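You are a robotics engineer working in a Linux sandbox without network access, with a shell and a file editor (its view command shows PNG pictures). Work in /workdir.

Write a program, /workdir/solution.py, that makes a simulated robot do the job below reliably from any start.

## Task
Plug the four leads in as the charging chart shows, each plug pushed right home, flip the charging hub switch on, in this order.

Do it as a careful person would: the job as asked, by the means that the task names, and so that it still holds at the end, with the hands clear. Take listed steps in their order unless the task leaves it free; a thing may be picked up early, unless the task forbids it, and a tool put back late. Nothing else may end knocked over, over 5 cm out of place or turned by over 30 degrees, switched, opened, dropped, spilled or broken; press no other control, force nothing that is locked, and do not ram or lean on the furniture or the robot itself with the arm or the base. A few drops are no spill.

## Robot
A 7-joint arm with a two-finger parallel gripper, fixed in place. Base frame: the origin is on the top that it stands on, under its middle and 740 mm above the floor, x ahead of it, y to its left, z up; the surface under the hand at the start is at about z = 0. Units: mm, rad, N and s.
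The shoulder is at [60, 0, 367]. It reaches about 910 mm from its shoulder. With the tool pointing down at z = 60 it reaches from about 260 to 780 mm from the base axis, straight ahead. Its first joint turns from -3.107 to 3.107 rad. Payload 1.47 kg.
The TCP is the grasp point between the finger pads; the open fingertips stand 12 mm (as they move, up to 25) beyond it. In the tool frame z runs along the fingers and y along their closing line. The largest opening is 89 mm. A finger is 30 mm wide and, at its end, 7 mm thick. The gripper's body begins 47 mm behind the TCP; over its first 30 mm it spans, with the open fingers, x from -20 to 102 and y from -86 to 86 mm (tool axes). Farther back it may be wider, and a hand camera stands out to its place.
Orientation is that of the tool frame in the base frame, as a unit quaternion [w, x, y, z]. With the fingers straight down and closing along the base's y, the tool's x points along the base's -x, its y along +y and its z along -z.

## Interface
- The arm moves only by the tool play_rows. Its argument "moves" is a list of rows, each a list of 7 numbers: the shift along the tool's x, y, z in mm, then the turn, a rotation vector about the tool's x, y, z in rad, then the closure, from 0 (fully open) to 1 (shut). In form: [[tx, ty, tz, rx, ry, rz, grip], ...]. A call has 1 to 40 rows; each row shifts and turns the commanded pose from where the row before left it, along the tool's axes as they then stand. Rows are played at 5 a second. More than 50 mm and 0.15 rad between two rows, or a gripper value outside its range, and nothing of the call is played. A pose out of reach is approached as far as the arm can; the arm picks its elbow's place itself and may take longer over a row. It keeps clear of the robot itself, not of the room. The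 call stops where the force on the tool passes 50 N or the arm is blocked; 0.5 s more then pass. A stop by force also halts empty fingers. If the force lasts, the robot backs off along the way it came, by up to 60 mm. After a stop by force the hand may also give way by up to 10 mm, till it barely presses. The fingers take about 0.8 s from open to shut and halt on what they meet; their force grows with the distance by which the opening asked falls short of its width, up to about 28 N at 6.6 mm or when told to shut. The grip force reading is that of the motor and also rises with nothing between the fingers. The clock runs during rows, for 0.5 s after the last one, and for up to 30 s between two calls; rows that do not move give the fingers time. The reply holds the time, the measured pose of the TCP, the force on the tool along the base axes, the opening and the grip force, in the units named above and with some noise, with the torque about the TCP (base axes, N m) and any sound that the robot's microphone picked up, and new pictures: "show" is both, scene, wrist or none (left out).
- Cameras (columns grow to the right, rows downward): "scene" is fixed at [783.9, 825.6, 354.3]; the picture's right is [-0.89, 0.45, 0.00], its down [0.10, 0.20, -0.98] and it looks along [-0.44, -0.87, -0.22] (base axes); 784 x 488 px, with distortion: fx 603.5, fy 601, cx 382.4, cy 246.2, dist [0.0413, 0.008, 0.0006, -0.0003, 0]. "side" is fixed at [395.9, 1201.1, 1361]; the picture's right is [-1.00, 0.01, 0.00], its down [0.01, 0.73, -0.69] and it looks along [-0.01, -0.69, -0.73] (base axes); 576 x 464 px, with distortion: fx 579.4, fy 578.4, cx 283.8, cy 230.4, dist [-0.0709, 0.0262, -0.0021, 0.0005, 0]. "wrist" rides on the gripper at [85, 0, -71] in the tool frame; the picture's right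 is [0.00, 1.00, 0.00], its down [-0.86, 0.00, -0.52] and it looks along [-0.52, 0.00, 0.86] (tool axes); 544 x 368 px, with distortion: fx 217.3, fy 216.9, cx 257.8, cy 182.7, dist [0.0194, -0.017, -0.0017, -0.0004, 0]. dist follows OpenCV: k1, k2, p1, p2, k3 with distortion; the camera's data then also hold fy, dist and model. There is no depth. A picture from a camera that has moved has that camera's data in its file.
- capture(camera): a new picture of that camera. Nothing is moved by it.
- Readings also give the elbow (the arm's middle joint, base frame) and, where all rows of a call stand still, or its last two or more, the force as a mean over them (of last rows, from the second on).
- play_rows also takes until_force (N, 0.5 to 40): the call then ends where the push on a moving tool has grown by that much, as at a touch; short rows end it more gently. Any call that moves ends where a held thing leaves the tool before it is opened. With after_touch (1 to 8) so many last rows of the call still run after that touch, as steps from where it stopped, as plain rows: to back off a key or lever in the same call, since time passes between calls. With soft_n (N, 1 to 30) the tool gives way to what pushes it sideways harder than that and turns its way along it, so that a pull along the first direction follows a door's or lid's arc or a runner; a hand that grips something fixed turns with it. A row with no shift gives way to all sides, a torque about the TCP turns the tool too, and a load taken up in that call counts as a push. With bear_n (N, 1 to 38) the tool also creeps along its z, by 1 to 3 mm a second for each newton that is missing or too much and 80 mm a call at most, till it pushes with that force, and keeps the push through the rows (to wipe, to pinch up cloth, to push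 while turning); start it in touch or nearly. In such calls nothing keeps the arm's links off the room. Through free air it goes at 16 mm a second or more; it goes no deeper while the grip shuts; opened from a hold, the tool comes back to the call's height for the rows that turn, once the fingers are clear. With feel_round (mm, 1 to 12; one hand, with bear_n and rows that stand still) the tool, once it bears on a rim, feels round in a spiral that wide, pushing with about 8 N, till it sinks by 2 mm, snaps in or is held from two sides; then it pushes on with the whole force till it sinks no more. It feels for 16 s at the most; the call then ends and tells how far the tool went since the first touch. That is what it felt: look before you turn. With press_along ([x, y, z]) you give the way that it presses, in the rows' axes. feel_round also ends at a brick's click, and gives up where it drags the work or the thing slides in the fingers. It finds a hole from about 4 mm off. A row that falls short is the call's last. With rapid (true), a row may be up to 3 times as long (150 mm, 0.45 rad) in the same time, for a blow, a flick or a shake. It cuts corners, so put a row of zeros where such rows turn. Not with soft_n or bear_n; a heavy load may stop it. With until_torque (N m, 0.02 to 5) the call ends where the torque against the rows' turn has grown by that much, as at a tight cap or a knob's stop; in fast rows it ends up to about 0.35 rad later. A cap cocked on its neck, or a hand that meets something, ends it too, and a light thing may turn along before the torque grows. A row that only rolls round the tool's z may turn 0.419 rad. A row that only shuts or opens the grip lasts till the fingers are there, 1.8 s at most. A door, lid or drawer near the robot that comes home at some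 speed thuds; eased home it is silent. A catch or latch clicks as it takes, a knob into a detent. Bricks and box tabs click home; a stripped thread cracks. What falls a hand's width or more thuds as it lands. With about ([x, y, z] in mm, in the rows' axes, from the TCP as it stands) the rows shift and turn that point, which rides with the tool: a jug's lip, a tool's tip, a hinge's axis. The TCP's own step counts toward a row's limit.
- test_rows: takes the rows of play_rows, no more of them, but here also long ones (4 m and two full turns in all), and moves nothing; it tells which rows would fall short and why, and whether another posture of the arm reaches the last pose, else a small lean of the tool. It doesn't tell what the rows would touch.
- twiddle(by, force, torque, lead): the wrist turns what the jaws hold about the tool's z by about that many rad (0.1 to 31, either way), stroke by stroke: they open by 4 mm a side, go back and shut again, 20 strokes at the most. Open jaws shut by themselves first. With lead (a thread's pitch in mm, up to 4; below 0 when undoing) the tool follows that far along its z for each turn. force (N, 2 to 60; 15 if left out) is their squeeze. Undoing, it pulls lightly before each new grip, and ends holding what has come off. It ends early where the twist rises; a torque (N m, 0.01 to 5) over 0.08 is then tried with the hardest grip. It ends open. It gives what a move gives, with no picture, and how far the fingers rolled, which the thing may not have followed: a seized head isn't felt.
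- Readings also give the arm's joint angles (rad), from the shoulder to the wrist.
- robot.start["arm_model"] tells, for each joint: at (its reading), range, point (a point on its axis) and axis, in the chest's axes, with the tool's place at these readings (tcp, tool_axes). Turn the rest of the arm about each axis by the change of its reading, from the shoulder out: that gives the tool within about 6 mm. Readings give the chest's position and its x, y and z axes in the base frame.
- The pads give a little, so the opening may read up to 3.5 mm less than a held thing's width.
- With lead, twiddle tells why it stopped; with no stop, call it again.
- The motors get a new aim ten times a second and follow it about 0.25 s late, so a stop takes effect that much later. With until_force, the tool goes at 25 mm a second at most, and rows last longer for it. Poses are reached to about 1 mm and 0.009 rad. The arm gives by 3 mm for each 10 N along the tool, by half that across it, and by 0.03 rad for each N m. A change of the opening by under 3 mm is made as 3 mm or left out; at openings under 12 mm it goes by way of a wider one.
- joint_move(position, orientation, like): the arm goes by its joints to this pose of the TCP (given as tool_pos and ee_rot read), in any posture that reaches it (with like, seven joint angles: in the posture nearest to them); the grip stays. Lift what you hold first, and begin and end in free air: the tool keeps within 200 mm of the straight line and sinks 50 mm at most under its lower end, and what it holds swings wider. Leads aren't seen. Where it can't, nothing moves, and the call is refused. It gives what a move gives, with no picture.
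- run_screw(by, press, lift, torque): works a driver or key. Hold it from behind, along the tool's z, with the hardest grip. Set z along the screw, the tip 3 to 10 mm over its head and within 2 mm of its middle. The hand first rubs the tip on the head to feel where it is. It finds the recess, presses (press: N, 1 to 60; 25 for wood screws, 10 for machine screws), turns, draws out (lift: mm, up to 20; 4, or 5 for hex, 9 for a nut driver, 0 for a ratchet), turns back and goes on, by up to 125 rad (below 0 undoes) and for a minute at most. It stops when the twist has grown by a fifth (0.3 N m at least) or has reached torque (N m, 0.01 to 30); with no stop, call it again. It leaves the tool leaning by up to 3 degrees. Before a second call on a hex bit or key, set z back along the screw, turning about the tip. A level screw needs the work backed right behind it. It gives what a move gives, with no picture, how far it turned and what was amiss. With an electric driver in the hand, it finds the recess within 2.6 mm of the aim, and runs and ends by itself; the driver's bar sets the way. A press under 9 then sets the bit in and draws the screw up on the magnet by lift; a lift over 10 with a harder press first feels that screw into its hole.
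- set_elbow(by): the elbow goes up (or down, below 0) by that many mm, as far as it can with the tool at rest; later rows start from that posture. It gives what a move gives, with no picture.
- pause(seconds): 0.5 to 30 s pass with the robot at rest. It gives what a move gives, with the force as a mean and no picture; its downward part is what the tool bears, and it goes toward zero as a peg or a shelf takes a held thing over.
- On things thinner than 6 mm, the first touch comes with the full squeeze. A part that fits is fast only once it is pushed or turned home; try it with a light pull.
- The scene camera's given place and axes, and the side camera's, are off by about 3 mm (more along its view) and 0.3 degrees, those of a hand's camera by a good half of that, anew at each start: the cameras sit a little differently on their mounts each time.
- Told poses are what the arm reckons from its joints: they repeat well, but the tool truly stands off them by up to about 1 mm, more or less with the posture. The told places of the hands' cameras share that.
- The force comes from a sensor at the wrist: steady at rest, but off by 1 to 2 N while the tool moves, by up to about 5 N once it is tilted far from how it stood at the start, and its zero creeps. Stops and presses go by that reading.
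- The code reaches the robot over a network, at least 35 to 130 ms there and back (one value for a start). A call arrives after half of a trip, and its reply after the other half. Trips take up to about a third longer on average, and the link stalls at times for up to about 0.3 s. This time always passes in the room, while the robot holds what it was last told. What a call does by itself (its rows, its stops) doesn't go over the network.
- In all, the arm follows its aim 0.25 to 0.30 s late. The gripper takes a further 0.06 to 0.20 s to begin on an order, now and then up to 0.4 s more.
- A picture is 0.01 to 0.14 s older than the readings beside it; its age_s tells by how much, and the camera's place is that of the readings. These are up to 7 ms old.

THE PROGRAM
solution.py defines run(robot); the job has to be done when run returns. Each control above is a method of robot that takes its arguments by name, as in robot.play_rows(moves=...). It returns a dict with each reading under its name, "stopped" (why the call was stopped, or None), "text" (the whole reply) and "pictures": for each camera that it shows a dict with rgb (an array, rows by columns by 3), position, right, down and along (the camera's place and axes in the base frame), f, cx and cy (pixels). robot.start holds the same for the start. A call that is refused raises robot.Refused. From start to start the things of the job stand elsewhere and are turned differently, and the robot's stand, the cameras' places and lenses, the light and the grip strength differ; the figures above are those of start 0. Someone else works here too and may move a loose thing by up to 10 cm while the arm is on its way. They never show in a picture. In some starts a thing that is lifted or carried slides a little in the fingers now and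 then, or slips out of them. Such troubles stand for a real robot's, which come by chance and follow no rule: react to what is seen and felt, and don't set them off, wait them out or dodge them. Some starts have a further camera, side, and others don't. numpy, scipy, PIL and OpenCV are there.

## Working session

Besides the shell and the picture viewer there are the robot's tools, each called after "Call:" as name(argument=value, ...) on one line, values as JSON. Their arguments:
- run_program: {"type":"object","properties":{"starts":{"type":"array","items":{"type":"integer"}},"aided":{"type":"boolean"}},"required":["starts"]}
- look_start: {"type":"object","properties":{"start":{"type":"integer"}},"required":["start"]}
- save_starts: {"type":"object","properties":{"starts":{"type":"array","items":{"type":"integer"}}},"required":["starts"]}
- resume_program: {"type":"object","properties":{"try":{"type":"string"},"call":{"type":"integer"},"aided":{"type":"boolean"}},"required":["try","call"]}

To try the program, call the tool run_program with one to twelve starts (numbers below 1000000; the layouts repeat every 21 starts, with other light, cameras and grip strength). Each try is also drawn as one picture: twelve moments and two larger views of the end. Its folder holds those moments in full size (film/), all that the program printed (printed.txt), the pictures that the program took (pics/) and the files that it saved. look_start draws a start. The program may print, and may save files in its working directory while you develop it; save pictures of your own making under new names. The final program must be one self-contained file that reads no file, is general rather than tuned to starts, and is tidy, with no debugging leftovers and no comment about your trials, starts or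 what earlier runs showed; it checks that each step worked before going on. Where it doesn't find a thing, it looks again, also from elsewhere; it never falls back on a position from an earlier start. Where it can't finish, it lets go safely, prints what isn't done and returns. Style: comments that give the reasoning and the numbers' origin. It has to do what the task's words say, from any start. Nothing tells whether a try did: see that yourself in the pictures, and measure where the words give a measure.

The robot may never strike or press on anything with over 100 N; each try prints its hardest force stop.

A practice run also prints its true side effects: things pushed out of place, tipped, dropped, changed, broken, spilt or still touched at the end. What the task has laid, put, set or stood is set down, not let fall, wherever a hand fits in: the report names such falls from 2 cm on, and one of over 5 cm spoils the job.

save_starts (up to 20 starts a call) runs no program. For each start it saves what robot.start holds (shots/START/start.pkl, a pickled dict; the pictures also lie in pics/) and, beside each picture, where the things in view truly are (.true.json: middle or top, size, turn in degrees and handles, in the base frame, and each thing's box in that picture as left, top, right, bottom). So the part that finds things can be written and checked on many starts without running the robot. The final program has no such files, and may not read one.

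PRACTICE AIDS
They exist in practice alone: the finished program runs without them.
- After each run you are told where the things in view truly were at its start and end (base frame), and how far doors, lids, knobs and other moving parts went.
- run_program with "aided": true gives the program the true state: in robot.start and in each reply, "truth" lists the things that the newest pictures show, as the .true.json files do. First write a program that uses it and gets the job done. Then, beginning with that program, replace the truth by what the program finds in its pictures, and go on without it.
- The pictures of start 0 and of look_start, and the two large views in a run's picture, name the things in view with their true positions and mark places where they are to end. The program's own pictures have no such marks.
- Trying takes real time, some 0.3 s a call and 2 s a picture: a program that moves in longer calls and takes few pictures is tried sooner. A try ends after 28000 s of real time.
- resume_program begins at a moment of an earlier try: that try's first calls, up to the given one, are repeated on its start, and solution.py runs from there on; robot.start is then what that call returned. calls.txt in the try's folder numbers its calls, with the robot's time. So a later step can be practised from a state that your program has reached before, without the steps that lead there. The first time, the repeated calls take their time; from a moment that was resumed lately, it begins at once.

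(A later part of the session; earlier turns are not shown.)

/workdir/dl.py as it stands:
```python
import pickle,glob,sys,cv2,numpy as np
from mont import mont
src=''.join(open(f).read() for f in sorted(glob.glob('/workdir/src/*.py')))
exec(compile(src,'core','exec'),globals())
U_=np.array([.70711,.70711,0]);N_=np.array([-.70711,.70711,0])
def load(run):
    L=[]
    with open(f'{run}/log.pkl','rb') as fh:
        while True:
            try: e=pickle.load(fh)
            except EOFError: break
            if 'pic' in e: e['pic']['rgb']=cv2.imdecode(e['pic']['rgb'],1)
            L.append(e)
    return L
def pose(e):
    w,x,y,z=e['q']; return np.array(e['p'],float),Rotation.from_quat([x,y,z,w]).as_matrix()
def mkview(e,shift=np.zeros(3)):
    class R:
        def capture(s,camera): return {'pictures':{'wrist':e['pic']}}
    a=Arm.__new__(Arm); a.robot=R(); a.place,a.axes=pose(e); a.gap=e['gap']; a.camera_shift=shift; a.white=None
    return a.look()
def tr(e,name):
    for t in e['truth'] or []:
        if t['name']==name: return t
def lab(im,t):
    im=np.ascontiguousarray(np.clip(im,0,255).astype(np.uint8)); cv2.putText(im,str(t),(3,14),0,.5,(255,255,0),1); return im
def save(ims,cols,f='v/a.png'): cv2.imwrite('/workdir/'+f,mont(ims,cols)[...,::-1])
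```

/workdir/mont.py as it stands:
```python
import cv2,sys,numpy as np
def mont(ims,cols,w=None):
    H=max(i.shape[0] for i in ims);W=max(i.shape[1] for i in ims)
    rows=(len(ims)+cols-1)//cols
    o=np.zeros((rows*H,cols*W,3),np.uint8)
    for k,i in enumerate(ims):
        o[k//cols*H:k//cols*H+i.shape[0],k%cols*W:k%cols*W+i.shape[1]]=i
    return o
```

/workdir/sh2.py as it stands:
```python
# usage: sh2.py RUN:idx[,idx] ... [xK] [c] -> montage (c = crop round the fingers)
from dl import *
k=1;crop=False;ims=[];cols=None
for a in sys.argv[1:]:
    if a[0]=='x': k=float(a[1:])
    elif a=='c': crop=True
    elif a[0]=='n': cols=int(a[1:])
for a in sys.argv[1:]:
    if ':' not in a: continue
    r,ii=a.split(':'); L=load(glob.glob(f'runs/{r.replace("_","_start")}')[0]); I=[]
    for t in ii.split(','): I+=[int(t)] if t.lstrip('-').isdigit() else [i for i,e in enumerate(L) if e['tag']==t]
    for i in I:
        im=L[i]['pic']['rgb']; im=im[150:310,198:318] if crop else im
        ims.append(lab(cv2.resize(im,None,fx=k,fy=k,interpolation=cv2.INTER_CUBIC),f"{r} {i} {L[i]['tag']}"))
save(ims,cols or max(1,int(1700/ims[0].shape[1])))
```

Call:
run_program(starts=[147,146,167,188], aided=true)

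```text
start 147: the program ran to its end; ended at 722 s after 590 calls; force stops 0; side effects: none; picture: runs/046_start147/film.png
truly, at the start (base frame, mm): teal lead middle [567.0, 221.0, 2.0]; teal wide plug middle [497.0, 111.0, 5.0], turned 157.0 degrees; teal round plug middle [538.0, 94.0, 6.0], turned 157.0 degrees; orange lead middle [209.0, 119.0, 2.0]; orange wide plug middle [327.0, 175.0, 5.0], turned -74.0 degrees; orange narrow plug middle [338.0, 133.0, 5.0], turned -74.0 degrees; purple lead middle [492.0, 293.0, 2.0]; purple wide plug middle [369.0, 250.0, 5.0], turned 119.0 degrees; purple round plug middle [390.0, 211.0, 6.0], turned 119.0 degrees; red lead middle [267.0, -65.0, 2.0]; red wide plug middle [384.0, -8.0, 5.0], turned -74.0 degrees; red narrow plug middle [395.0, -51.0, 5.0], turned -74.0 degrees; charging hub switch middle [522.0, -41.0, 56.0], turned to -0.0 degrees (shut 0.0, open 20.0)
truly, at the end (base frame, mm): teal lead middle [580.0, 238.0, 14.0]; teal wide plug middle [535.0, 59.0, 30.0], turned -135.0 degrees; teal round plug middle [758.0, 282.0, 30.0], turned -135.0 degrees; orange lead middle [543.0, 222.0, 16.0]; orange wide plug middle [563.0, 87.0, 30.0], turned -135.0 degrees; orange narrow plug middle [678.0, 205.0, 30.0], turned -134.0 degrees; purple lead middle [343.0, 17.0, 15.0]; purple wide plug middle [478.0, 3.0, 30.0], turned -134.0 degrees; purple round plug middle [361.0, -114.0, 30.0], turned -135.0 degrees; red lead middle [327.0, -13.0, 14.0]; red wide plug middle [506.0, 31.0, 30.0], turned -134.0 degrees; red narrow plug middle [283.0, -190.0, 30.0], turned -136.0 degrees; charging hub switch middle [522.0, -41.0, 56.0], turned to 20.0 degrees (shut 0.0, open 20.0);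 charging chart middle [687.0, -150.0, 133.0], turned -136.0 degrees
truly, parts that move: charging hub switch turns from 0 (shut) to 20 (open) degrees: -0 at the start, -0 to 20 on the way, 20 at the end
True [] 3

start 146: the program ran to its end; ended at 967 s after 730 calls; force stops 0; side effects: none; picture: runs/046_start146/film.png
truly, at the start (base frame, mm): teal lead middle [550.0, 387.0, 2.0]; teal wide plug middle [506.0, 265.0, 5.0], turned 170.0 degrees; teal round plug middle [549.0, 257.0, 6.0], turned 170.0 degrees; orange lead middle [191.0, 167.0, 3.0]; orange wide plug middle [261.0, 276.0, 5.0], turned -42.0 degrees; orange narrow plug middle [292.0, 246.0, 5.0], turned -46.0 degrees; purple lead middle [420.0, 406.0, 2.0]; purple wide plug middle [322.0, 321.0, 5.0], turned 141.0 degrees; purple round plug middle [356.0, 293.0, 6.0], turned 141.0 degrees; red lead middle [255.0, 136.0, 3.0]; red wide plug middle [380.0, 178.0, 5.0], turned -75.0 degrees; red narrow plug middle [382.0, 134.0, 5.0], turned -82.0 degrees; charging hub switch middle [487.0, 65.0, 56.0], turned to -0.0 degrees (shut 0.0, open 20.0)
truly, at the end (base frame, mm): teal lead middle [543.0, 344.0, 14.0]; teal wide plug middle [500.0, 166.0, 30.0], turned -136.0 degrees; teal round plug middle [722.0, 388.0, 30.0], turned -134.0 degrees; orange lead middle [558.0, 319.0, 13.0]; orange wide plug middle [528.0, 194.0, 30.0], turned -135.0 degrees; orange narrow plug middle [644.0, 311.0, 30.0], turned -135.0 degrees; purple lead middle [368.0, 97.0, 11.0]; purple wide plug middle [443.0, 109.0, 30.0], turned -135.0 degrees; purple round plug middle [327.0, -8.0, 30.0], turned -136.0 degrees; red lead middle [313.0, 98.0, 18.0]; red wide plug middle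 [471.0, 137.0, 30.0], turned -135.0 degrees; red narrow plug middle [248.0, -85.0, 28.0], turned 45.0 degrees; charging hub switch middle [486.0, 65.0, 56.0], turned to 20.0 degrees (shut 0.0, open 20.0); charging chart middle [660.0, -23.0, 133.0], turned -135.0 degrees
truly, parts that move: charging hub switch turns from 0 (shut) to 20 (open) degrees: -0 at the start, -0 to 20 on the way, 20 at the end
True [] 6

start 167: the program ran to its end; ended at 587 s after 491 calls; force stops 0; side effects: none; picture: runs/046_start167/film.png
truly, at the start (base frame, mm): teal lead middle [550.0, 387.0, 2.0]; teal wide plug middle [506.0, 265.0, 5.0], turned 170.0 degrees; teal round plug middle [549.0, 257.0, 6.0], turned 170.0 degrees; orange lead middle [191.0, 167.0, 3.0]; orange wide plug middle [261.0, 276.0, 5.0], turned -42.0 degrees; orange narrow plug middle [292.0, 246.0, 5.0], turned -46.0 degrees; purple lead middle [420.0, 406.0, 2.0]; purple wide plug middle [322.0, 321.0, 5.0], turned 141.0 degrees; purple round plug middle [356.0, 293.0, 6.0], turned 141.0 degrees; red lead middle [255.0, 136.0, 3.0]; red wide plug middle [380.0, 178.0, 5.0], turned -75.0 degrees; red narrow plug middle [382.0, 134.0, 5.0], turned -82.0 degrees; charging hub switch middle [487.0, 65.0, 56.0], turned to -0.0 degrees (shut 0.0, open 20.0)
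truly, at the end (base frame, mm): teal lead middle [543.0, 344.0, 14.0]; teal wide plug middle [499.0, 165.0, 30.0], turned -135.0 degrees; teal round plug middle [722.0, 388.0, 30.0], turned -134.0 degrees; orange lead middle [597.0, 316.0, 11.0]; orange wide plug middle [528.0, 194.0, 30.0], turned -135.0 degrees; orange narrow plug middle [644.0, 311.0, 29.0], turned -135.0 degrees; purple lead middle [337.0, 142.0, 19.0]; purple wide plug middle [443.0, 109.0, 30.0], turned -136.0 degrees; purple round plug middle [327.0, -8.0, 30.0], turned -135.0 degrees; red lead middle [293.0, 97.0, 12.0]; red wide plug middle [471.0, 137.0, 30.0], turned -134.0 degrees; red narrow plug middle [248.0, -84.0, 30.0], turned -140.0 degrees; charging hub switch middle [486.0, 65.0, 56.0], turned to 20.0 degrees (shut 0.0, open 20.0); charging chart middle [660.0, -23.0, 133.0], turned -135.0 degrees
truly, parts that move: charging hub switch turns from 0 (shut) to 20 (open) degrees: -0 at the start, -0 to 20 on the way, 20 at the end
True [] 1

start 188: the program ran to its end; ended at 1944 s after 1408 calls; force stops 1, the hardest at 61 N; side effects: none; picture: runs/046_start188/film.png
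truly, at the start (base frame, mm): teal lead middle [550.0, 387.0, 2.0]; teal wide plug middle [506.0, 265.0, 5.0], turned 170.0 degrees; teal round plug middle [549.0, 257.0, 6.0], turned 170.0 degrees; orange lead middle [191.0, 167.0, 3.0]; orange wide plug middle [261.0, 276.0, 5.0], turned -42.0 degrees; orange narrow plug middle [292.0, 246.0, 5.0], turned -46.0 degrees; purple lead middle [420.0, 406.0, 2.0]; purple wide plug middle [322.0, 321.0, 5.0], turned 141.0 degrees; purple round plug middle [356.0, 293.0, 6.0], turned 141.0 degrees; red lead middle [255.0, 136.0, 3.0]; red wide plug middle [380.0, 178.0, 5.0], turned -75.0 degrees; red narrow plug middle [382.0, 134.0, 5.0], turned -82.0 degrees; charging hub switch middle [487.0, 65.0, 56.0], turned to -0.0 degrees (shut 0.0, open 20.0); charging chart middle [660.0, -23.0, 133.0], turned -135.0 degrees
truly, at the end (base frame, mm): teal lead middle [543.0, 344.0, 12.0]; teal wide plug middle [500.0, 165.0, 30.0], turned -136.0 degrees; teal round plug middle [721.0, 388.0, 30.0], turned -134.0 degrees; orange lead middle [510.0, 347.0, 17.0]; orange wide plug middle [528.0, 194.0, 31.0], turned 45.0 degrees; orange narrow plug middle [640.0, 314.0, 29.0], turned 47.0 degrees; purple lead middle [367.0, 121.0, 35.0]; purple wide plug middle [442.0, 110.0, 30.0], turned -135.0 degrees; purple round plug middle [326.0, -7.0, 30.0], turned 20.0 degrees; red lead middle [371.0, 251.0, 19.0]; red wide plug middle [469.0, 137.0, 30.0], turned -131.0 degrees; red narrow plug middle [343.0, 172.0, 5.0], turned -127.0 degrees; charging hub switch middle [487.0, 65.0, 56.0], turned to -0.0 degrees (shut 0.0, open 20.0); charging chart middle [660.0, -23.0, 133.0], turned -135.0 degrees
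truly, parts that move: charging hub switch turns from 0 (shut) to 20 (open) degrees: -0 at the start, -0 to -0 on the way, -0 at the end
False ['face'] 29
```

```bash
cd /workdir; grep -nE "station|try|seen|true|finish|TROUBLE|caught|next" runs/046_start147/dev.txt | cut -c1-210 | head -90
```

```text
10:  15   18.4 station 315.03 [59.2 0.3 29.8] [-60.8 0.2 29.8] [-335.7 0.1 29.8] [224.3 0.4 29.8] [333.9 0.4 29.8] [-335.7 0.1 29.8] [-224.8 0.1 29.8] ['narrow', 'round', 'narrow', 'round']
13:  20   25.2 next port3 {'port1': 110, 'baby': 141, 'port2': 68, 'tooth': 38, 'port3': 6, 'face': 36, 'port4': 121, 'night': 151}
28:  40   46.9 true [1.16 -0.09 0.1] 0 
32:  43   54.0 true [0.48 0.83 0.14] 0 
34:  43   54.0 seen [0.0 0.0 -1.75]
35:  44   54.9 try 0 0 33.92
44:  53   63.3 finish port3 True
47:  58   68.4 next face {'port1': 127, 'baby': 168, 'port2': 68, 'tooth': 38, 'face': -181, 'port4': 121, 'night': 151}
62:  83   99.3 true [-0.13 -0.24 0.33] 0 
66:  86  108.8 true [-0.09 -0.65 0.14] 0 
68:  86  108.8 seen [0.75 -0.0 -1.75]
69:  87  109.6 try 0 0 30.53
74:  92  114.7 finish face True
77: 100  124.7 next tooth {'port1': 110, 'baby': 140, 'port2': 68, 'tooth': 39, 'port4': 122, 'night': 151}
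91: 122  158.4 next tooth {'port1': 110, 'baby': 141, 'port2': -105, 'tooth': -134, 'port4': 122, 'night': 151}
106: 144  180.2 true [-1.8 -0.21 0.03] 1 
110: 150  195.3 true [-0.62 0.72 0.79] 0 
112: 150  195.3 seen [0.5 -0.0 -1.5]
113: 153  197.8 try 0 0 35.7
123: 163  207.3 caught
143: 193  233.9 finish tooth True
146: 199  240.5 next port2 {'port1': 110, 'baby': 141, 'port2': -162, 'port4': 121, 'night': 151}
161: 218  259.9 true [-0.68 0.86 0.25] 0 
165: 221  268.1 true [0.99 0.69 -0.43] 0 
167: 221  268.1 seen [0.0 0.0 -1.25]
168: 222  268.9 try 0 0 33.84
177: 231  277.2 finish port2 True
180: 236  282.0 next port1 {'port1': 110, 'baby': 141, 'port4': 122, 'night': 151}
195: 255  300.5 true [0.86 -0.46 0.6] 0 
199: 258  312.0 true [0.77 1.24 0.43] 0 
201: 258  312.0 seen [0.0 0.0 -2.0]
202: 261  314.4 try 0 0 33.63
212: 271  323.5 caught
221: 280  331.2 finish port1 True
224: 285  336.0 next baby {'baby': -94, 'port4': 170, 'night': 149}
239: 304  355.1 true [0.48 0.89 0.16] 0 
243: 307  370.3 true [-0.45 0.5 0.5] 0 
245: 307  370.3 seen [0.25 -0.0 -1.75]
246: 310  372.7 try 0 0 30.9
254: 318  379.9 caught
265: 336  400.4 finish baby False
270: 350  419.9 finish baby False
272: 360  447.8 TROUBLE the fingers did not get round the plug
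284: 368  453.2 next baby {'baby': -179, 'port4': 117, 'night': 147}
298: 391  487.8 next baby {'baby': -132, 'port4': 117, 'night': 147}
315: 414  519.5 true [0.4 0.52 -0.14] 0 
319: 417  524.2 true [-0.33 0.55 0.59] 0 
321: 417  524.2 seen [0.0 0.0 -1.5]
322: 419  525.8 try 0 0 30.63
328: 428  534.2 try 0 2 30.72
334: 436  541.8 try 0 -2 30.78
341: 444  549.5 try -1.8 1 30.67
349: 452  556.8 caught
368: 478  582.1 finish baby True
371: 484  588.7 next port4 {'port4': 118, 'night': 147}
386: 503  609.7 true [-0.66 0.39 -0.89] 0 
390: 506  620.9 true [-0.35 0.16 -1.67] -3 
392: 506  620.9 seen [0.25 -0.0 -2.25]
393: 509  623.4 try 0 0 34.33
401: 517  630.5 finish port4 True
404: 522  635.6 next night {'night': -79}
419: 544  661.2 true [0.87 -0.71 0.36] 0 
423: 547  674.0 true [1.16 0.53 0.8] 0 
425: 547  674.0 seen [-0.25 0.0 -1.75]
426: 549  675.6 try 0 0 35.51
433: 556  682.5 finish night True
```

```bash
cd /workdir; sed -n '243,284p;319,368p' runs/046_start147/dev.txt | cut -c1-170
```

```text
 307  370.3 true [-0.45 0.5 0.5] 0 
 307  370.3 slide [-2.0 -3.0] 13.9
 307  370.3 seen [0.25 -0.0 -1.75]
 310  372.7 try 0 0 30.9
 311  374.2   push 31.9 [0.57 -0.85 -0.2] [-0.43 -1.5] 
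 312  374.9   push 31.4 [-0.42 1.84 -0.8] [-0.22 -1.1] 
 313  375.8   push 30.6 [-0.5 4.0 -0.4] [0.14 -1.4] 
 314  376.6   push 30.3 [-0.7 6.6 0.6] [0.21 -1.5] 
 315  377.4   push 30.3 [-2.5 9.0 0.0] [0.14 -1.6] 
 316  378.1   push 30.2 [-2.7 12.4 1.0] [-0.0 -1.5] 
 317  378.9   push 30.1 [-2.6 14.5 1.4] [0.07 -1.3] 
 318  379.9 caught
 319  381.1   push 30.2 [-0.57 -0.14 2.2] [-0.0 0.1] 
 320  381.9   push 30.3 [0.07 1.77 0.7] [0.14 0.1] 
 321  382.7   push 30.3 [-2.2 5.4 2.0] [0.21 0.0] 
 322  383.4   push 30.2 [-2.2 7.1 1.3] [0.14 0.2] 
 323  384.2   push 30.0 [-2.8 9.7 2.0] [-0.35 0.5] 
 324  385.0   push 30.2 [-3.4 12.4 3.5] [-0.14 0.2] 
 325  385.8   push 30.0 [-5.5 15.6 3.8] [-0.14 0.4] 
 328  388.1 behind 0.0 0.06
 334  397.4 on the relief 0.0 36.7
 335  399.6   push 26.3 [0.5 0.64 0.4] [0.21 1.4] 
 336  400.4 finish baby False
 340  404.9 travel 0 1
 342  405.9 behind 0.0 0.06
 348  416.2 on the relief 0.0 35.78
 349  419.0   push 15.8 [0.5 2.33 -0.5] [0.27 0.2] 
 350  419.9 finish baby False
 353  423.5 travel 0 1
 360  447.8 TROUBLE the fingers did not get round the plug
 360  447.8 travel 0 1
 362  449.1 pic 50 check
 362  449.1 check baby -32.7 -0.38 0.28 2.05 0.0
 362  449.1 travel 0 1
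 364  450.3 pic 51 check
 364  450.3 check baby -32.59 0.16 0.29 -4.24 0.0
 364  450.3 travel 0 1
 366  451.6 pic 52 check
 366  451.6 check baby -30.93 -1.39 0.31 3.21 0.0
 366  451.6 travel 0 1
 368  453.2 pic 53 survey
 368  453.2 next baby {'baby': -179, 'port4': 117, 'night': 147}
 417  524.2 true [-0.33 0.55 0.59] 0 
 417  524.2 slide [-3.0 -4.0] 13.9
 417  524.2 seen [0.0 0.0 -1.5]
 419  525.8 try 0 0 30.63
 420  527.8   push 29.3 [0.99 -0.0 -0.6] [0.49 -0.4] 
 421  528.5   push 29.3 [-0.49 3.18 1.0] [0.63 -0.4] 
 422  529.3   push 29.0 [-0.4 5.2 1.0] [0.35 -0.1] 
 423  530.1   push 28.9 [-0.3 7.4 0.8] [0.42 -0.1] 
 424  530.9   push 29.1 [-3.2 11.1 2.5] [0.56 -0.2] 
 428  534.2 try 0 2 30.72
 429  536.0   push 30.0 [-0.07 0.78 -0.2] [-0.0 -0.6] 
 430  536.8   push 30.1 [-0.14 3.25 0.0] [0.42 -0.8] 
 431  537.5   push 29.8 [-2.2 6.7 0.7] [0.77 -0.9] 
 432  538.3   push 29.6 [-1.0 8.6 0.0] [0.77 -0.8] 
 433  539.1   push 29.6 [-1.5 11.5 1.0] [0.77 -0.6] 
 436  541.8 try 0 -2 30.78
 437  543.8   push 30.0 [-0.07 0.92 0.4] [0.7 0.3] 
 438  544.5   push 29.9 [-0.49 3.18 0.9] [0.7 0.3] 
 439  545.3   push 29.8 [-1.2 6.4 1.7] [0.92 0.3] 
 440  546.1   push 29.9 [-1.8 8.8 1.0] [0.84 0.1] 
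 441  546.9   push 30.0 [-0.3 10.9 0.9] [0.99 0.0] 
 442  547.6   push 29.8 [-0.3 13.0 0.0] [0.92 0.2] 
 444  549.5 try -1.8 1 30.67
 445  551.1   push 29.7 [0.57 0.85 -1.1] [0.49 -0.9] 
 446  551.9   push 29.6 [0.64 3.04 -1.7] [0.49 -0.8] 
 447  552.7   push 29.2 [-0.1 5.8 0.1] [0.99 -1.0] 
 448  553.5   push 28.8 [-1.5 8.1 1.1] [1.06 -1.0] 
 449  554.2   push 28.5 [-1.3 10.3 0.0] [1.27 -0.8] 
 450  555.0   push 28.1 [-2.0 12.7 0.8] [1.34 -0.8] 
 451  555.8   push 27.2 [-1.8 13.6 0.6] [1.55 -0.9] 
 452  556.8 caught
 453  558.0   push 27.3 [-0.99 0.42 1.9] [-0.0 0.1] 
 454  558.8   push 27.4 [0.07 2.05 -0.2] [0.28 0.0] 
 455  559.5   push 27.4 [-2.8 6.0 2.2] [0.07 0.0] 
 456  560.3   push 27.3 [-2.5 7.9 1.2] [-0.0 0.1] 
 457  561.1   push 27.2 [-2.6 10.5 1.5] [-0.07 0.3] 
 458  561.9   push 27.4 [-4.2 14.0 2.7] [0.07 0.0] 
 459  562.7   push 27.1 [-3.8 16.1 3.0] [0.07 0.3] 
 462  565.4 behind 0.0 0.06
 468  573.5 on the relief 6.9 50.2
 469  574.9   push 50.3 [-0.07 2.19 0.1] [0.71 -0.6] 
 470  575.7   push 50.2 [0.2 5.0 0.3] [-0.14 0.0] 
 471  576.5   push 50.1 [-1.9 8.3 0.2] [-0.07 -0.1] 
 472  577.2   push 50.1 [-2.0 10.7 0.7] [0.21 0.0] 
 473  578.0   push 50.1 [-1.9 12.8 0.6] [0.49 -0.3] 
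 474  578.8   push 50.1 [-0.4 15.0 -0.2] [0.42 -0.2] 
 475  579.6   push 50.0 [-0.6 17.0 -0.1] [0.49 -0.1] 
 476  580.4   push 49.4 [-0.7 19.7 0.3] [0.64 -0.3] 
 477  581.1   push 46.5 [-0.2 18.0 -0.4] [0.78 -0.4] heard: snap
 478  582.1 finish baby True
```

```bash
cd /workdir; grep -nE "station|finish|TROUBLE|next|under|lay out|lay down|STOP|check [a-z]|pop|CAGE|no place" runs/046_start188/dev.txt | cut -c1-150 | head -190
```

```text
10:  16   22.3 station 314.73 [59.5 -0.9 29.8] [-60.5 -0.3 29.8] [-336.9 1.0 29.8] [224.3 -1.7 29.8] [335.7 -2.2 29.8] [-336.9 1.0 29.8] [-226.9 0.5 2
13:  20   27.5 next port2 {'port1': 119, 'baby': 151, 'port2': 11, 'tooth': 42, 'port3': 28, 'face': 58, 'port4': 112, 'night': 142}
25:  35   44.1 touch [0.0 0.1 0.35] [-0.1 -0.2 0.5] STOP 11: the force on the tool
45:  53   65.1 finish port2 True
48:  58   71.0 next tooth {'port1': 119, 'baby': 150, 'tooth': -177, 'port3': 28, 'face': 58, 'port4': 112, 'night': 142}
60:  77   89.4 touch [-0.28 0.28 -0.38] [-0.1 -0.1 0.9] STOP 11: the force on the tool
81: 100  118.5 finish tooth True
84: 106  125.2 next port3 {'port1': 119, 'baby': 149, 'port3': 28, 'face': 58, 'port4': 111, 'night': 141}
96: 123  141.4 touch [-0.51 0.42 -1.2] [0.2 -0.2 0.8] STOP 11: the force on the tool
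113: 138  159.3 finish port3 True
122: 149  174.2 next face {'port1': 117, 'baby': 148, 'face': -178, 'port4': 112, 'night': 142}
129: 154  178.8 lay out 9.801011 14 27.0
131: 159  187.6 touch [-0.2 0.31 -1.06] [0.2 -0.5 1.0] STOP 11: the force on the tool
134: 164  194.7 lay down [91.5 92.4 0.0] 0.77 0.0 103
137: 172  209.5 next face {'port1': 117, 'baby': 148, 'face': -111, 'port4': 112, 'night': 142}
148: 208  222.8 lay out 0.0 14 21.0
150: 213  232.9 touch [-0.44 -0.28 -0.45] [-0.1 -0.4 0.6] STOP 10: the force on the tool
152: 217  237.8 lay down [-161.4 -67.7 0.0] 2.77 0.0 103
155: 226  258.1 next face {'port1': 117, 'baby': 147, 'face': -150, 'port4': 112, 'night': 142}
166: 245  274.7 lay out 0.0 14 21.0
168: 250  285.4 touch [-0.61 0.3 -0.57] [-0.5 -0.4 0.4] STOP 11: the force on the tool
170: 254  290.4 lay down [161.4 67.7 0.0] -1.45 0.0 193
173: 263  312.2 next face {'port1': 117, 'baby': 148, 'face': -112, 'port4': 112, 'night': 141}
184: 300  325.0 lay out 0.28 14 21.0
186: 306  336.2 touch [0.25 -0.37 -0.6] [-0.4 -0.7 0.8] STOP 11: the force on the tool
188: 310  341.2 lay down [-0.8 175.0 0.0] 0.01 0.7 193
191: 320  363.3 next face {'port1': 117, 'baby': 161, 'face': -16, 'port4': 119, 'night': 142}
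202: 354  375.0 lay out 0.82 14 21.0
204: 361  386.6 touch [0.18 -1.01 -0.8] [-0.1 -0.1 0.6] STOP 11: the force on the tool
206: 369  391.6 lay down [198.9 -197.0 0.0] -2.19 -0.7 193
209: 379  418.8 next face {'port1': 119, 'baby': 199, 'face': 91, 'port4': 112, 'night': 148}
219: 407  426.8 lay out 0.11 14 21.0
221: 413  438.0 touch [0.49 0.93 -0.4] [-0.3 -0.3 0.5] STOP 11: the force on the tool
223: 417  442.9 lay down [-235.0 -1.1 0.0] -2.8 0.0 103
226: 425  462.3 next port4 {'port1': 122, 'baby': 154, 'face': 125, 'port4': 113, 'night': 143}
238: 442  482.7 touch [-0.95 -0.49 -0.75] [-0.3 -0.4 0.7] STOP 11: the force on the tool
259: 461  511.4 finish port4 True
262: 466  516.4 next night {'port1': 122, 'baby': 171, 'face': 125, 'night': -31}
271: 476  532.7 under 283 [51.4 82.6 2.6]
272: 476  532.7 lay out 62.674557 4 102.02
274: 482  544.3 touch [0.19 0.31 -0.4] [-0.1 0.1 0.7] STOP 11: the force on the tool
276: 486  549.3 lay down [-184.4 -77.4 0.0] -0.27 0.0 313
282: 498  577.7 next night {'port1': 122, 'baby': 201, 'face': 157, 'night': -23}
290: 506  584.3 lay out 16.95 4 87.44
292: 511  593.7 touch [-0.15 -0.06 -0.6] [-0.5 -0.6 0.6] STOP 11: the force on the tool
295: 516  601.2 lay down [95.0 0.5 0.0] -0.49 0.0 173
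298: 525  618.0 next night {'port1': 121, 'baby': 151, 'face': 165, 'night': -41}
306: 533  623.9 lay out 17.11 4 75.27
308: 538  637.3 touch [0.0 0.04 -0.7] [-0.2 0.2 0.6] STOP 11: the force on the tool
311: 543  644.9 lay down [161.4 67.7 0.0] 0.81 0.0 173
314: 551  664.4 next night {'port1': 122, 'baby': 152, 'face': 159, 'night': -95}
326: 566  682.9 touch [-0.01 -0.1 -0.75] [0.0 -0.1 0.4] STOP 11: the force on the tool
344: 582  709.6 finish night True
347: 587  715.5 next port1 {'port1': 122, 'baby': 153, 'face': 131}
359: 603  730.6 touch [-0.52 0.47 -1.05] [0.0 -0.4 0.8] STOP 11: the force on the tool
380: 623  759.2 finish port1 True
383: 628  764.2 next baby {'baby': -46, 'face': 132}
392: 641  780.2 under 323 [-40.9 110.6 2.6]
393: 641  780.2 TROUBLE the hand does not fit at the plug
396: 643  784.4 next baby {'baby': -46, 'face': 132}
405: 655  799.7 under 323 [-39.8 108.9 2.6]
406: 655  799.7 lay out 71.56726 4 160.84
408: 661  808.8 touch [-0.07 -0.13 -0.7] [-0.2 -0.1 0.6] STOP 11: the force on the tool
410: 665  813.9 lay down [200.0 0.9 0.0] 0.27 0.0 353
413: 673  833.4 next baby {'baby': -45, 'face': 120}
424: 689  854.5 under 143 [-47.4 122.2 2.6]
425: 689  854.5 lay out 63.38 4 151.4
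427: 695  866.4 touch [-1.16 0.01 -0.67] [-0.1 -0.3 0.5] STOP 11: the force on the tool
429: 700  872.0 TROUBLE the fingers caught nothing
432: 702  874.1 next baby {'baby': -36, 'face': 115}
440: 712  884.0 lay out 0.0 9 21.0
442: 717  892.5 touch [0.19 -0.16 -0.4] [-0.3 -0.4 0.6] STOP 10: the force on the tool
444: 721  897.3 lay down [129.6 -53.0 0.0] -0.8 0.0 193
447: 731  917.4 next baby {'baby': -66, 'face': 80}
455: 739  923.2 lay out 0.14 9 21.0
457: 745  935.0 touch [0.26 0.27 -0.1] [0.0 -0.3 0.6] STOP 11: the force on the tool
459: 773  939.9 lay down [-259.2 105.9 0.0] 1.48 0.7 193
462: 783  969.6 next baby {'baby': 7, 'face': 73}
469: 788  977.2 lay out 0.84 9 21.0
471: 793  985.4 touch [-0.31 0.31 -0.8] [0.3 -0.4 0.8] STOP 11: the force on the tool
473: 799  990.4 lay down [350.0 1.7 0.0] -1.65 -0.7 193
476: 809 1022.4 next face {'baby': 214, 'face': 90}
483: 819 1033.3 under 233 [17.4 228.9 2.6]
484: 819 1033.3 TROUBLE the hand does not fit at the plug
487: 821 1039.6 next face {'baby': 212, 'face': 119}
494: 831 1049.9 under 223 [13.9 217.8 2.6]
495: 831 1049.9 lay out 103.89 4 257.15
497: 837 1061.5 touch [0.18 0.22 -0.77] [0.0 -0.2 0.7] STOP 11: the force on the tool
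499: 842 1067.3 TROUBLE the fingers caught nothing
502: 844 1069.4 next face {'baby': 213, 'face': 149}
509: 854 1080.3 under 233 [17.8 228.1 2.6]
510: 854 1080.3 TROUBLE the hand does not fit at the plug
513: 856 1086.6 next face {'baby': 213, 'face': 178}
521: 866 1097.4 lay out 55.16 4 81.96
523: 872 1110.2 touch [-0.04 0.0 -0.57] [0.2 0.1 1.1] STOP 11: the force on the tool
525: 876 1115.1 lay down [-67.5 66.9 0.0] -0.66 0.0 173
528: 884 1131.4 next baby {'baby': 201, 'face': 277}
536: 892 1137.5 lay out 3.08 9 16.0
538: 898 1150.1 touch [-0.16 -0.65 -0.07] [0.2 -0.6 0.8] STOP 10: the force on the tool
540: 907 1176.0 CAGE [0.3 -0.4 -0.3] 480.16
541: 911 1196.7 lay down [0.8 -175.0 0.0] -1.07 0.0 193
544: 921 1218.9 check port1 -32.25 -2.83 0.28 0.91 0.0
545: 921 1218.9 check port2 1.4 -0.05 0.03 -0.32 0.98
546: 921 1218.9 check port3 1.97 0.8 0.02 4.33 0.97
547: 921 1218.9 check port4 2.4 0.7 0.04 5.48 0.98
550: 923 1220.2 check port1 -31.79 0.5 0.28 0.19 0.0
553: 925 1221.4 check port1 -31.15 0.66 0.29 -4.33 0.0
556: 928 1224.7 check tooth 1.95 0.14 0.02 0.79 0.96
565: 937 1236.4 check night 1.45 0.73 0.01 -0.94 0.95
568: 940 1239.4 next port1 {'port1': -120, 'baby': 121, 'face': 290}
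576: 948 1245.3 lay out 49.13611 4 161.9
578: 953 1257.0 touch [-0.38 -0.06 -0.6] [-0.1 -0.2 0.3] STOP 11: the force on the tool
580: 957 1262.2 lay down [161.4 67.7 0.0] 1.14 0.0 233
583: 965 1280.3 next port1 {'port1': -94, 'baby': 146, 'face': 272}
590: 973 1286.1 under 113 [20.2 239.9 2.6]
591: 973 1286.1 lay out 29.16 4 147.42
593: 980 1297.2 touch [0.08 0.07 -0.5] [0.2 -0.3 0.6] STOP 11: the force on the tool
595: 984 1302.2 lay down [200.0 0.9 0.0] -0.64 0.0 143
598: 992 1322.1 next port1 {'port1': -79, 'baby': 160, 'face': 286}
606:1000 1330.3 lay out 2.52 10 21.0
608:1005 1338.8 touch [-0.48 -0.52 -0.42] [0.0 -0.5 0.6] STOP 11: the force on the tool
611:1010 1345.9 lay down [-83.3 34.0 0.0] 0.17 0.0 193
614:1018 1361.0 next port1 {'port1': -115, 'baby': 169, 'face': 287}
622:1026 1369.0 lay out 1.73 10 21.0
624:1033 1379.0 touch [0.31 -0.29 -0.43] [0.2 -0.4 0.5] STOP 11: the force on the tool
626:1037 1384.0 lay down [-83.3 34.0 0.0] 0.01 0.7 193
629:1045 1400.2 next port1 {'port1': -107, 'baby': 178, 'face': 286}
636:1050 1404.4 lay out 21.53 10 37.0
638:1055 1412.4 touch [0.08 0.38 -0.39] [-0.2 -0.8 0.7] STOP 11: the force on the tool
641:1060 1420.1 lay down [-129.6 53.0 0.0] -1.02 -0.7 193
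644:1068 1435.5 next port1 {'port1': -66, 'baby': 215, 'face': 287}
652:1076 1444.3 lay out 0.47 10 21.0
654:1081 1453.4 touch [-0.24 -0.13 -0.5] [0.2 -0.6 0.5] STOP 11: the force on the tool
656:1085 1458.4 lay down [-83.3 34.0 0.0] 0.11 0.0 133
659:1093 1474.7 next port1 {'port1': 198, 'baby': 224, 'face': 286}
667:1103 1485.3 lay out 0.73 10 21.0
669:1108 1494.5 touch [-0.12 -0.27 -0.8] [0.2 -0.4 0.5] STOP 11: the force on the tool
671:1112 1499.5 lay down [0.4 -90.0 0.0] 0.85 0.7 123
674:1120 1515.3 next port1 {'port1': 168, 'baby': 190, 'face': 286}
682:1128 1523.7 lay out 0.08 10 21.0
684:1134 1535.2 touch [-0.23 0.12 -0.9] [0.1 -0.2 0.5] STOP 11: the force on the tool
686:1138 1540.2 lay down [-63.3 -63.9 0.0] 0.21 -0.7 123
689:1146 1553.8 next baby {'port1': 175, 'baby': 169, 'face': 288}
701:1161 1569.8 touch [-0.29 0.3 -0.82] [0.5 -0.5 0.5] STOP 10: the force on the tool
739:1206 1626.5 finish baby True
744:1214 1635.6 next port1 {'port1': 167, 'face': 337}
754:1226 1646.9 lay out 0.47 10 21.0
756:1231 1655.2 touch [-0.21 0.1 -0.83] [0.3 -0.4 0.1] STOP 11: the force on the tool
758:1237 1682.6 CAGE [0.3 0.0 -0.5] 449.82
759:1240 1704.7 lay down [34.0 83.3 0.0] -0.11 0.0 193
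762:1248 1721.3 next port1 {'port1': 236, 'face': 288}
770:1258 1732.1 lay out 3.6 10 21.0
772:1263 1741.5 touch [0.04 -0.27 -0.72] [-0.1 -0.5 0.6] STOP 11: the force on the tool
774:1267 1746.5 lay down [-34.0 -83.3 0.0] 0.64 0.7 193
777:1275 1763.0 next port1 {'port1': 206, 'face': 288}
791:1294 1785.4 touch [0.06 -0.35 -0.85] [0.2 -0.3 0.6] STOP 11: the force on the tool
813:1319 1819.9 finish port1 True
816:1324 1825.4 next face {'face': 288}
824:1332 1835.2 lay out 0.07 9 21.0
826:1337 1843.5 touch [0.03 0.0 -0.5] [-0.1 -0.7 0.9] STOP 11: the force on the tool
828:1343 1865.4 CAGE [0.3 -1.0 -2.6] 432.52
829:1346 1881.8 lay down [-34.8 83.0 0.0] 0.5 0.0 193
832:1354 1897.8 next face {'face': 358}
843:1389 1911.7 lay out 0.0 14 21.0
845:1395 1922.3 touch [-0.02 -0.42 -0.8] [-0.1 -0.4 0.6] STOP 11: the force on the tool
847:1399 1927.3 lay down [-43.5 -106.5 0.0] -0.62 0.7 193
```

```bash
cd /workdir; sed -n '113,190p' runs/046_start188/dev.txt | cut -c1-190; grep -n "STOP" runs/046_start188/dev.txt | grep -v touch | cut -c1-200; python3 - <<'EOF'
from dl import *
L=load('runs/046_start188'); print(L[0].keys())
EOF
cat dev_rec.py
```

```text
 138  159.3 finish port3 True
 141  162.5 travel 0 1
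 143  164.2 pic 27 survey
 143  164.2 travel 0 1
 145  167.1 pic 28 survey
 145  167.1 travel 0 1
 147  170.4 pic 29 survey
 147  170.4 travel 0 1
 149  174.2 pic 30 survey
 149  174.2 next face {'port1': 117, 'baby': 148, 'face': -178, 'port4': 112, 'night': 142}
 149  174.2 travel 0 1
 151  177.2 pic 31 top
 151  177.2 top <red narrow [-45.  28.] yaw 24 mis 0.03 | err [-0.5 -0.7  0.1] tilt 90 z [0.0, 9.0]>
 154  178.8 pic 32 side
 154  178.8 stereo <red narrow [-45.  28.] yaw 25 mis 0.05 roll 0 dip -0 up -1.0 | err [-0.1 -0.5 -1.3] tilt 90 z [0.0, 9.0]>
 154  178.8 litter [0.04 0.04]
 154  178.8 lay out 9.801011 14 27.0
 154  178.8 travel 0 1
 159  187.6 touch [-0.2 0.31 -1.06] [0.2 -0.5 1.0] STOP 11: the force on the tool
 161  189.9 gap 14.3
 161  189.9 draw out
 164  194.7 lay down [91.5 92.4 0.0] 0.77 0.0 103
 170  207.5 travel 0 1
 172  209.5 pic 33 survey
 172  209.5 next face {'port1': 117, 'baby': 148, 'face': -111, 'port4': 112, 'night': 142}
 172  209.5 travel 0 3
 176  216.9 pic 34 top
 176  216.9 top <red narrow [  8. 144.] yaw 69 mis 0.02 | err [ 0.6 -0.9 -1.2] tilt 85 z [-1.0, 12.0]>
 179  218.4 pic 35 side
 182  220.2 pic 36 side
 182  220.2 stereo <red narrow [  7. 145.] yaw 68 mis 0.07 roll 0 dip 5 up -2.3 | err [ 0.9 -0.5 -3.9] tilt 85 z [-1.0, 12.0]>
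 182  220.2 litter [0.0 0.0]
 182  220.2 travel 0 1
 184  222.8 pic 37 hover
 184  222.8 hover <red narrow [  6. 144.] yaw 69 mis 0.01 roll 0 dip 5 up 0.3 | err [-0.6 -0.8 -1.4] tilt 85 z [-1.0, 12.0]>
 208  222.8 lay out 0.0 14 21.0
 208  222.8 travel 0 1
 213  232.9 touch [-0.44 -0.28 -0.45] [-0.1 -0.4 0.6] STOP 10: the force on the tool
 215  235.3 gap 13.9
 217  237.8 lay down [-161.4 -67.7 0.0] 2.77 0.0 103
 223  252.7 travel 0 2
 226  258.1 pic 38 survey
 226  258.1 next face {'port1': 117, 'baby': 147, 'face': -150, 'port4': 112, 'night': 142}
 226  258.1 travel 0 3
 230  264.9 pic 39 top
 230  264.9 top <red narrow [-120.   75.] yaw 125 mis 0.02 | err [ 0.  -0.5 -1. ] tilt 90 z [0.0, 13.0]>
 233  267.6 pic 40 side
 236  269.4 pic 41 side
 236  269.4 stereo <red narrow [-120.   75.] yaw 126 mis 0.03 roll 0 dip -0 up -0.6 | err [ 0.  -0.2 -1.8] tilt 90 z [0.0, 13.0]>
 236  269.4 litter [0.0 0.0]
 236  269.4 travel 0 2
 239  274.7 pic 42 hover
 239  274.7 hover <red narrow [-121.   74.] yaw 125 mis 0.02 | err [-0.6  0.6 -1. ] tilt 90 z [0.0, 13.0]>
 245  274.7 lay out 0.0 14 21.0
 245  274.7 travel 0 1
 250  285.4 touch [-0.61 0.3 -0.57] [-0.5 -0.4 0.4] STOP 11: the force on the tool
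 252  287.8 gap 16.0
 254  290.4 lay down [161.4 67.7 0.0] -1.45 0.0 193
 260  305.5 travel 0 2
 263  312.2 pic 43 survey
 263  312.2 next face {'port1': 117, 'baby': 148, 'face': -112, 'port4': 112, 'night': 141}
 263  312.2 travel 0 3
 267  319.3 pic 44 top
 267  319.3 top <red narrow [ 33. 144.] yaw 89 mis 0.03 | err [ 0.6 -0.4 -2.9] tilt 90 z [0.0, 16.0]>
 270  320.9 pic 45 side
 274  322.6 pic 46 side
 274  322.6 stereo <red narrow [ 33. 144.] yaw 89 mis 0.07 roll 0 dip 1 up 0.1 | err [ 0.9 -0.4 -3.4] tilt 90 z [0.0, 16.0]>
 274  322.6 litter [0.28 0.28]
 274  322.6 travel 0 1
 276  325.0 pic 47 hover
 276  325.0 hover <red narrow [ 34. 144.] yaw 90 mis 0.05 | err [ 1.3 -0.4 -2.9] tilt 90 z [0.0, 16.0]>
 300  325.0 lay out 0.28 14 21.0
 300  325.0 travel 0 1
 306  336.2 touch [0.25 -0.37 -0.6] [-0.4 -0.7 0.8] STOP 11: the force on the tool
 308  338.6 gap 16.3
 310  341.2 lay down [-0.8 175.0 0.0] 0.01 0.7 193
 316  356.6 travel 0 3
 320  363.3 pic 48 survey
dict_keys(['tag', 'n', 'cam', 'pic', 'p', 'q', 'gap', 'truth', 't', 'extra'])


# ======== development only ========
import pickle
class Rec:
    def __init__(s,robot):
        s._r=robot; s.start=robot.start; s.Refused=robot.Refused; s.log=[]; s.tag=''; s.last=robot.start; s.truth={}; s.n=0; s.k=0; s.extra=None
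        s._t(robot.start)
    def _t(s,rep):
        for t in rep.get('truth') or []: s.truth[t['name']]=t
    def __getattr__(s,name):
        f=getattr(s._r,name)
        def g(**k):
            s.n+=1
            rep=f(**k); s._t(rep)
            if 'tool_pos' in rep: s.last=rep
            if rep.get('stopped') and not k.get('until_force') or ' 50 N' in str(rep.get('stopped')): open('dev.txt','a').write(f"{s.n:4d} {s.last['time_s']:6.1f} HARD {name} {rep['stopped'][:110]}\n")
            if name=='capture':
                pic=dict(rep['pictures'][k['camera']]); pic['rgb']=cv2.imencode('.png',np.asarray(pic['rgb']),[cv2.IMWRITE_PNG_COMPRESSION,1])[1]
                e=dict(tag=s.tag,n=s.n,cam=k['camera'],pic=pic,p=s.last['tool_pos'],q=s.last['ee_rot'],gap=s.last['finger_gap'],truth=rep.get('truth'),t=s.last['time_s'],extra=s.extra); s.k+=1
                with open('log.pkl','ab') as fh: pickle.dump(e,fh)
            return rep
        return g
U_=np.array([.70711,.70711,0]);N_=np.array([-.70711,.70711,0])
```

```bash
cd /workdir; grep -n -B8 -A3 "HARD" runs/046_start188/dev.txt | cut -c1-200; python3 sh2.py 046_188:30,31,33,34,37,38,39,42,43 n3
```

```text
271- 476  532.7 under 283 [51.4 82.6 2.6]
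272- 476  532.7 lay out 62.674557 4 102.02
273- 476  532.7 travel 0 2
274- 482  544.3 touch [0.19 0.31 -0.4] [-0.1 0.1 0.7] STOP 11: the force on the tool
275- 484  546.7 gap 2.4
276- 486  549.3 lay down [-184.4 -77.4 0.0] -0.27 0.0 313
277- 492  568.1 travel 0 0
278- 492  568.1 not there [-1.14 0.64 1.65 2.1 -0.37 1.2 -1.65] 29 every row is in reach
279: 493  570.1 HARD play_rows stopped in row 2: the force on the tool passed its limit at 61 N (the readings are from after the stop); the c
280- 493  570.1 travel 80 4
281- 498  577.7 pic 69 survey
282- 498  577.7 next night {'port1': 122, 'baby': 201, 'face': 157, 'night': -23}
```

View /workdir/v/a.png

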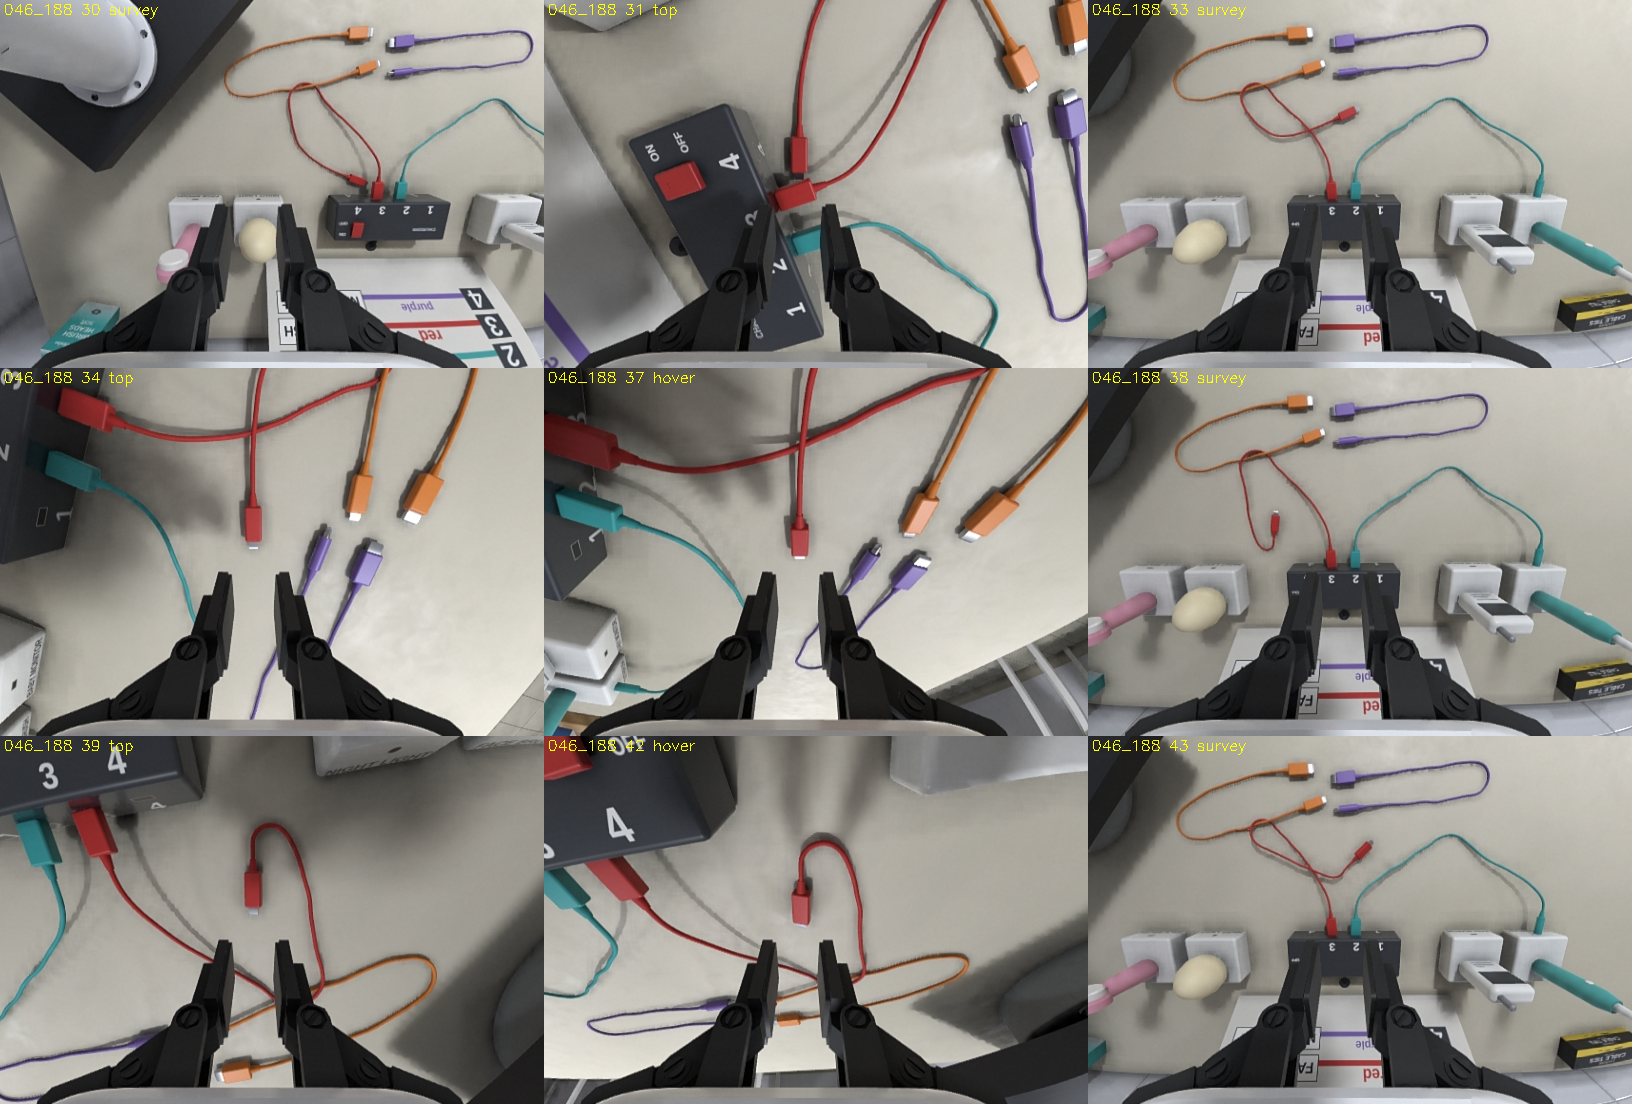

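```bash
cd /workdir; cat > st6.py <<'EOF'
import glob,re,sys,collections
for f in sorted(sum([glob.glob(f'runs/{r}_*/dev.txt') for r in sys.argv[1:]],[])):
    cur=None;tries=[];out=[]
    for l in open(f):
        w=l.split()
        if len(w)<3: continue
        if w[2]=='next': cur=w[3]; tries=[]
        if w[2]=='try': tries.append((w[3],w[4]))
        if w[2]=='finish' and tries:
            if len(tries)>1 or w[4]!='True': out.append(f"{cur}:{len(tries)}@{','.join(tries[-1])}{'' if w[4]=='True' else '!'}")
            tries=[]
        if w[2]=='TROUBLE' and 'tip did not' in l: out.append(f'{cur}:NONE'); tries=[]
    n=int(f.split('start')[1].split('/')[0]); print(f[5:8],n,'L',n%21,' '.join(out))
EOF
python3 st6.py 020 021 030 037 044 046; python3 - <<'EOF'
import glob
# unaided runs: number of calls between consecutive captures that exceed 55 (= searching)
for f in sorted(glob.glob('runs/03[36]_*/calls.txt')+glob.glob('runs/045_*/calls.txt')):
    c=[i for i,l in enumerate(open(f)) if 'capture' in l]; L=open(f).readlines()
    g=[sum('play' in x for x in L[a:b]) for a,b in zip(c,c[1:])]
    n=int(f.split('start')[1].split('/')[0]); print(f[5:8],n,'L',n%21,len(L),[x for x in g if x>42],end=' | ')
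EOF
```

```text
020 27 L 6 
020 28 L 7 
020 29 L 8 
020 40 L 19 
020 42 L 0 
020 44 L 2 baby:4@-1.8,1
020 45 L 3 
020 46 L 4 
020 51 L 9 baby:2@0,2
020 52 L 10 baby:2@0,2
020 53 L 11 baby:2@0,2
020 54 L 12 
021 23 L 2 port4:2@0,2
021 41 L 20 
021 43 L 1 
021 44 L 2 
021 50 L 8 port1:2@0,2
021 52 L 10 
021 55 L 13 port2:2@0,2 baby:2@0,2
021 56 L 14 
021 57 L 15 
021 59 L 17 
021 60 L 18 baby:2@0,2
021 62 L 20 
030 64 L 1 
030 65 L 2 
030 68 L 5 
030 69 L 6 
030 70 L 7 port4:2@0,2
030 71 L 8 
030 76 L 13 
030 78 L 15 
030 79 L 16 
030 80 L 17 baby:3@0,-2
030 82 L 19 baby:2@0,2
030 83 L 20 
037 117 L 12 
037 131 L 5 
037 138 L 12 
037 159 L 12 
044 117 L 12 baby:2@0,2
044 126 L 0 
044 128 L 2 
044 130 L 4 
044 133 L 7 
044 135 L 9 
044 138 L 12 
044 140 L 14 
046 146 L 20 
046 147 L 0 baby:1@0,0! baby:4@-1.8,1
046 167 L 20 face:5@1.8,1
046 188 L 20 
033 100 L 16 433 [47] | 033 101 L 17 691 [48] | 033 102 L 18 470 [] | 033 103 L 19 498 [] | 033 104 L 20 595 [49] | 033 105 L 0 404 [] | 033 106 L 1 500 [] | 033 107 L 2 512 [] | 033 108 L 3 579 [] | 033 109 L 4 565 [] | 033 110 L 5 505 [60] | 033 111 L 6 492 [] | 036 112 L 7 692 [] | 036 113 L 8 796 [100] | 036 114 L 9 683 [44, 125] | 036 115 L 10 452 [] | 036 116 L 11 543 [48] | 036 117 L 12 543 [99] | 036 118 L 13 507 [] | 036 119 L 14 541 [] | 036 120 L 15 509 [] | 036 122 L 17 657 [78] | 036 125 L 20 688 [] | 036 131 L 5 539 [] | 045 141 L 15 539 [] | 045 142 L 16 543 [] | 045 143 L 17 659 [] | 045 144 L 18 551 [] | 045 145 L 19 447 [] | 045 146 L 20 742 [] | 045 147 L 0 690 [123, 82] | 045 148 L 1 578 [] | 045 149 L 2 508 [] | 045 150 L 3 538 [] | 045 151 L 4 608 [] | 045 180 L 12 433 [43] | 
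```

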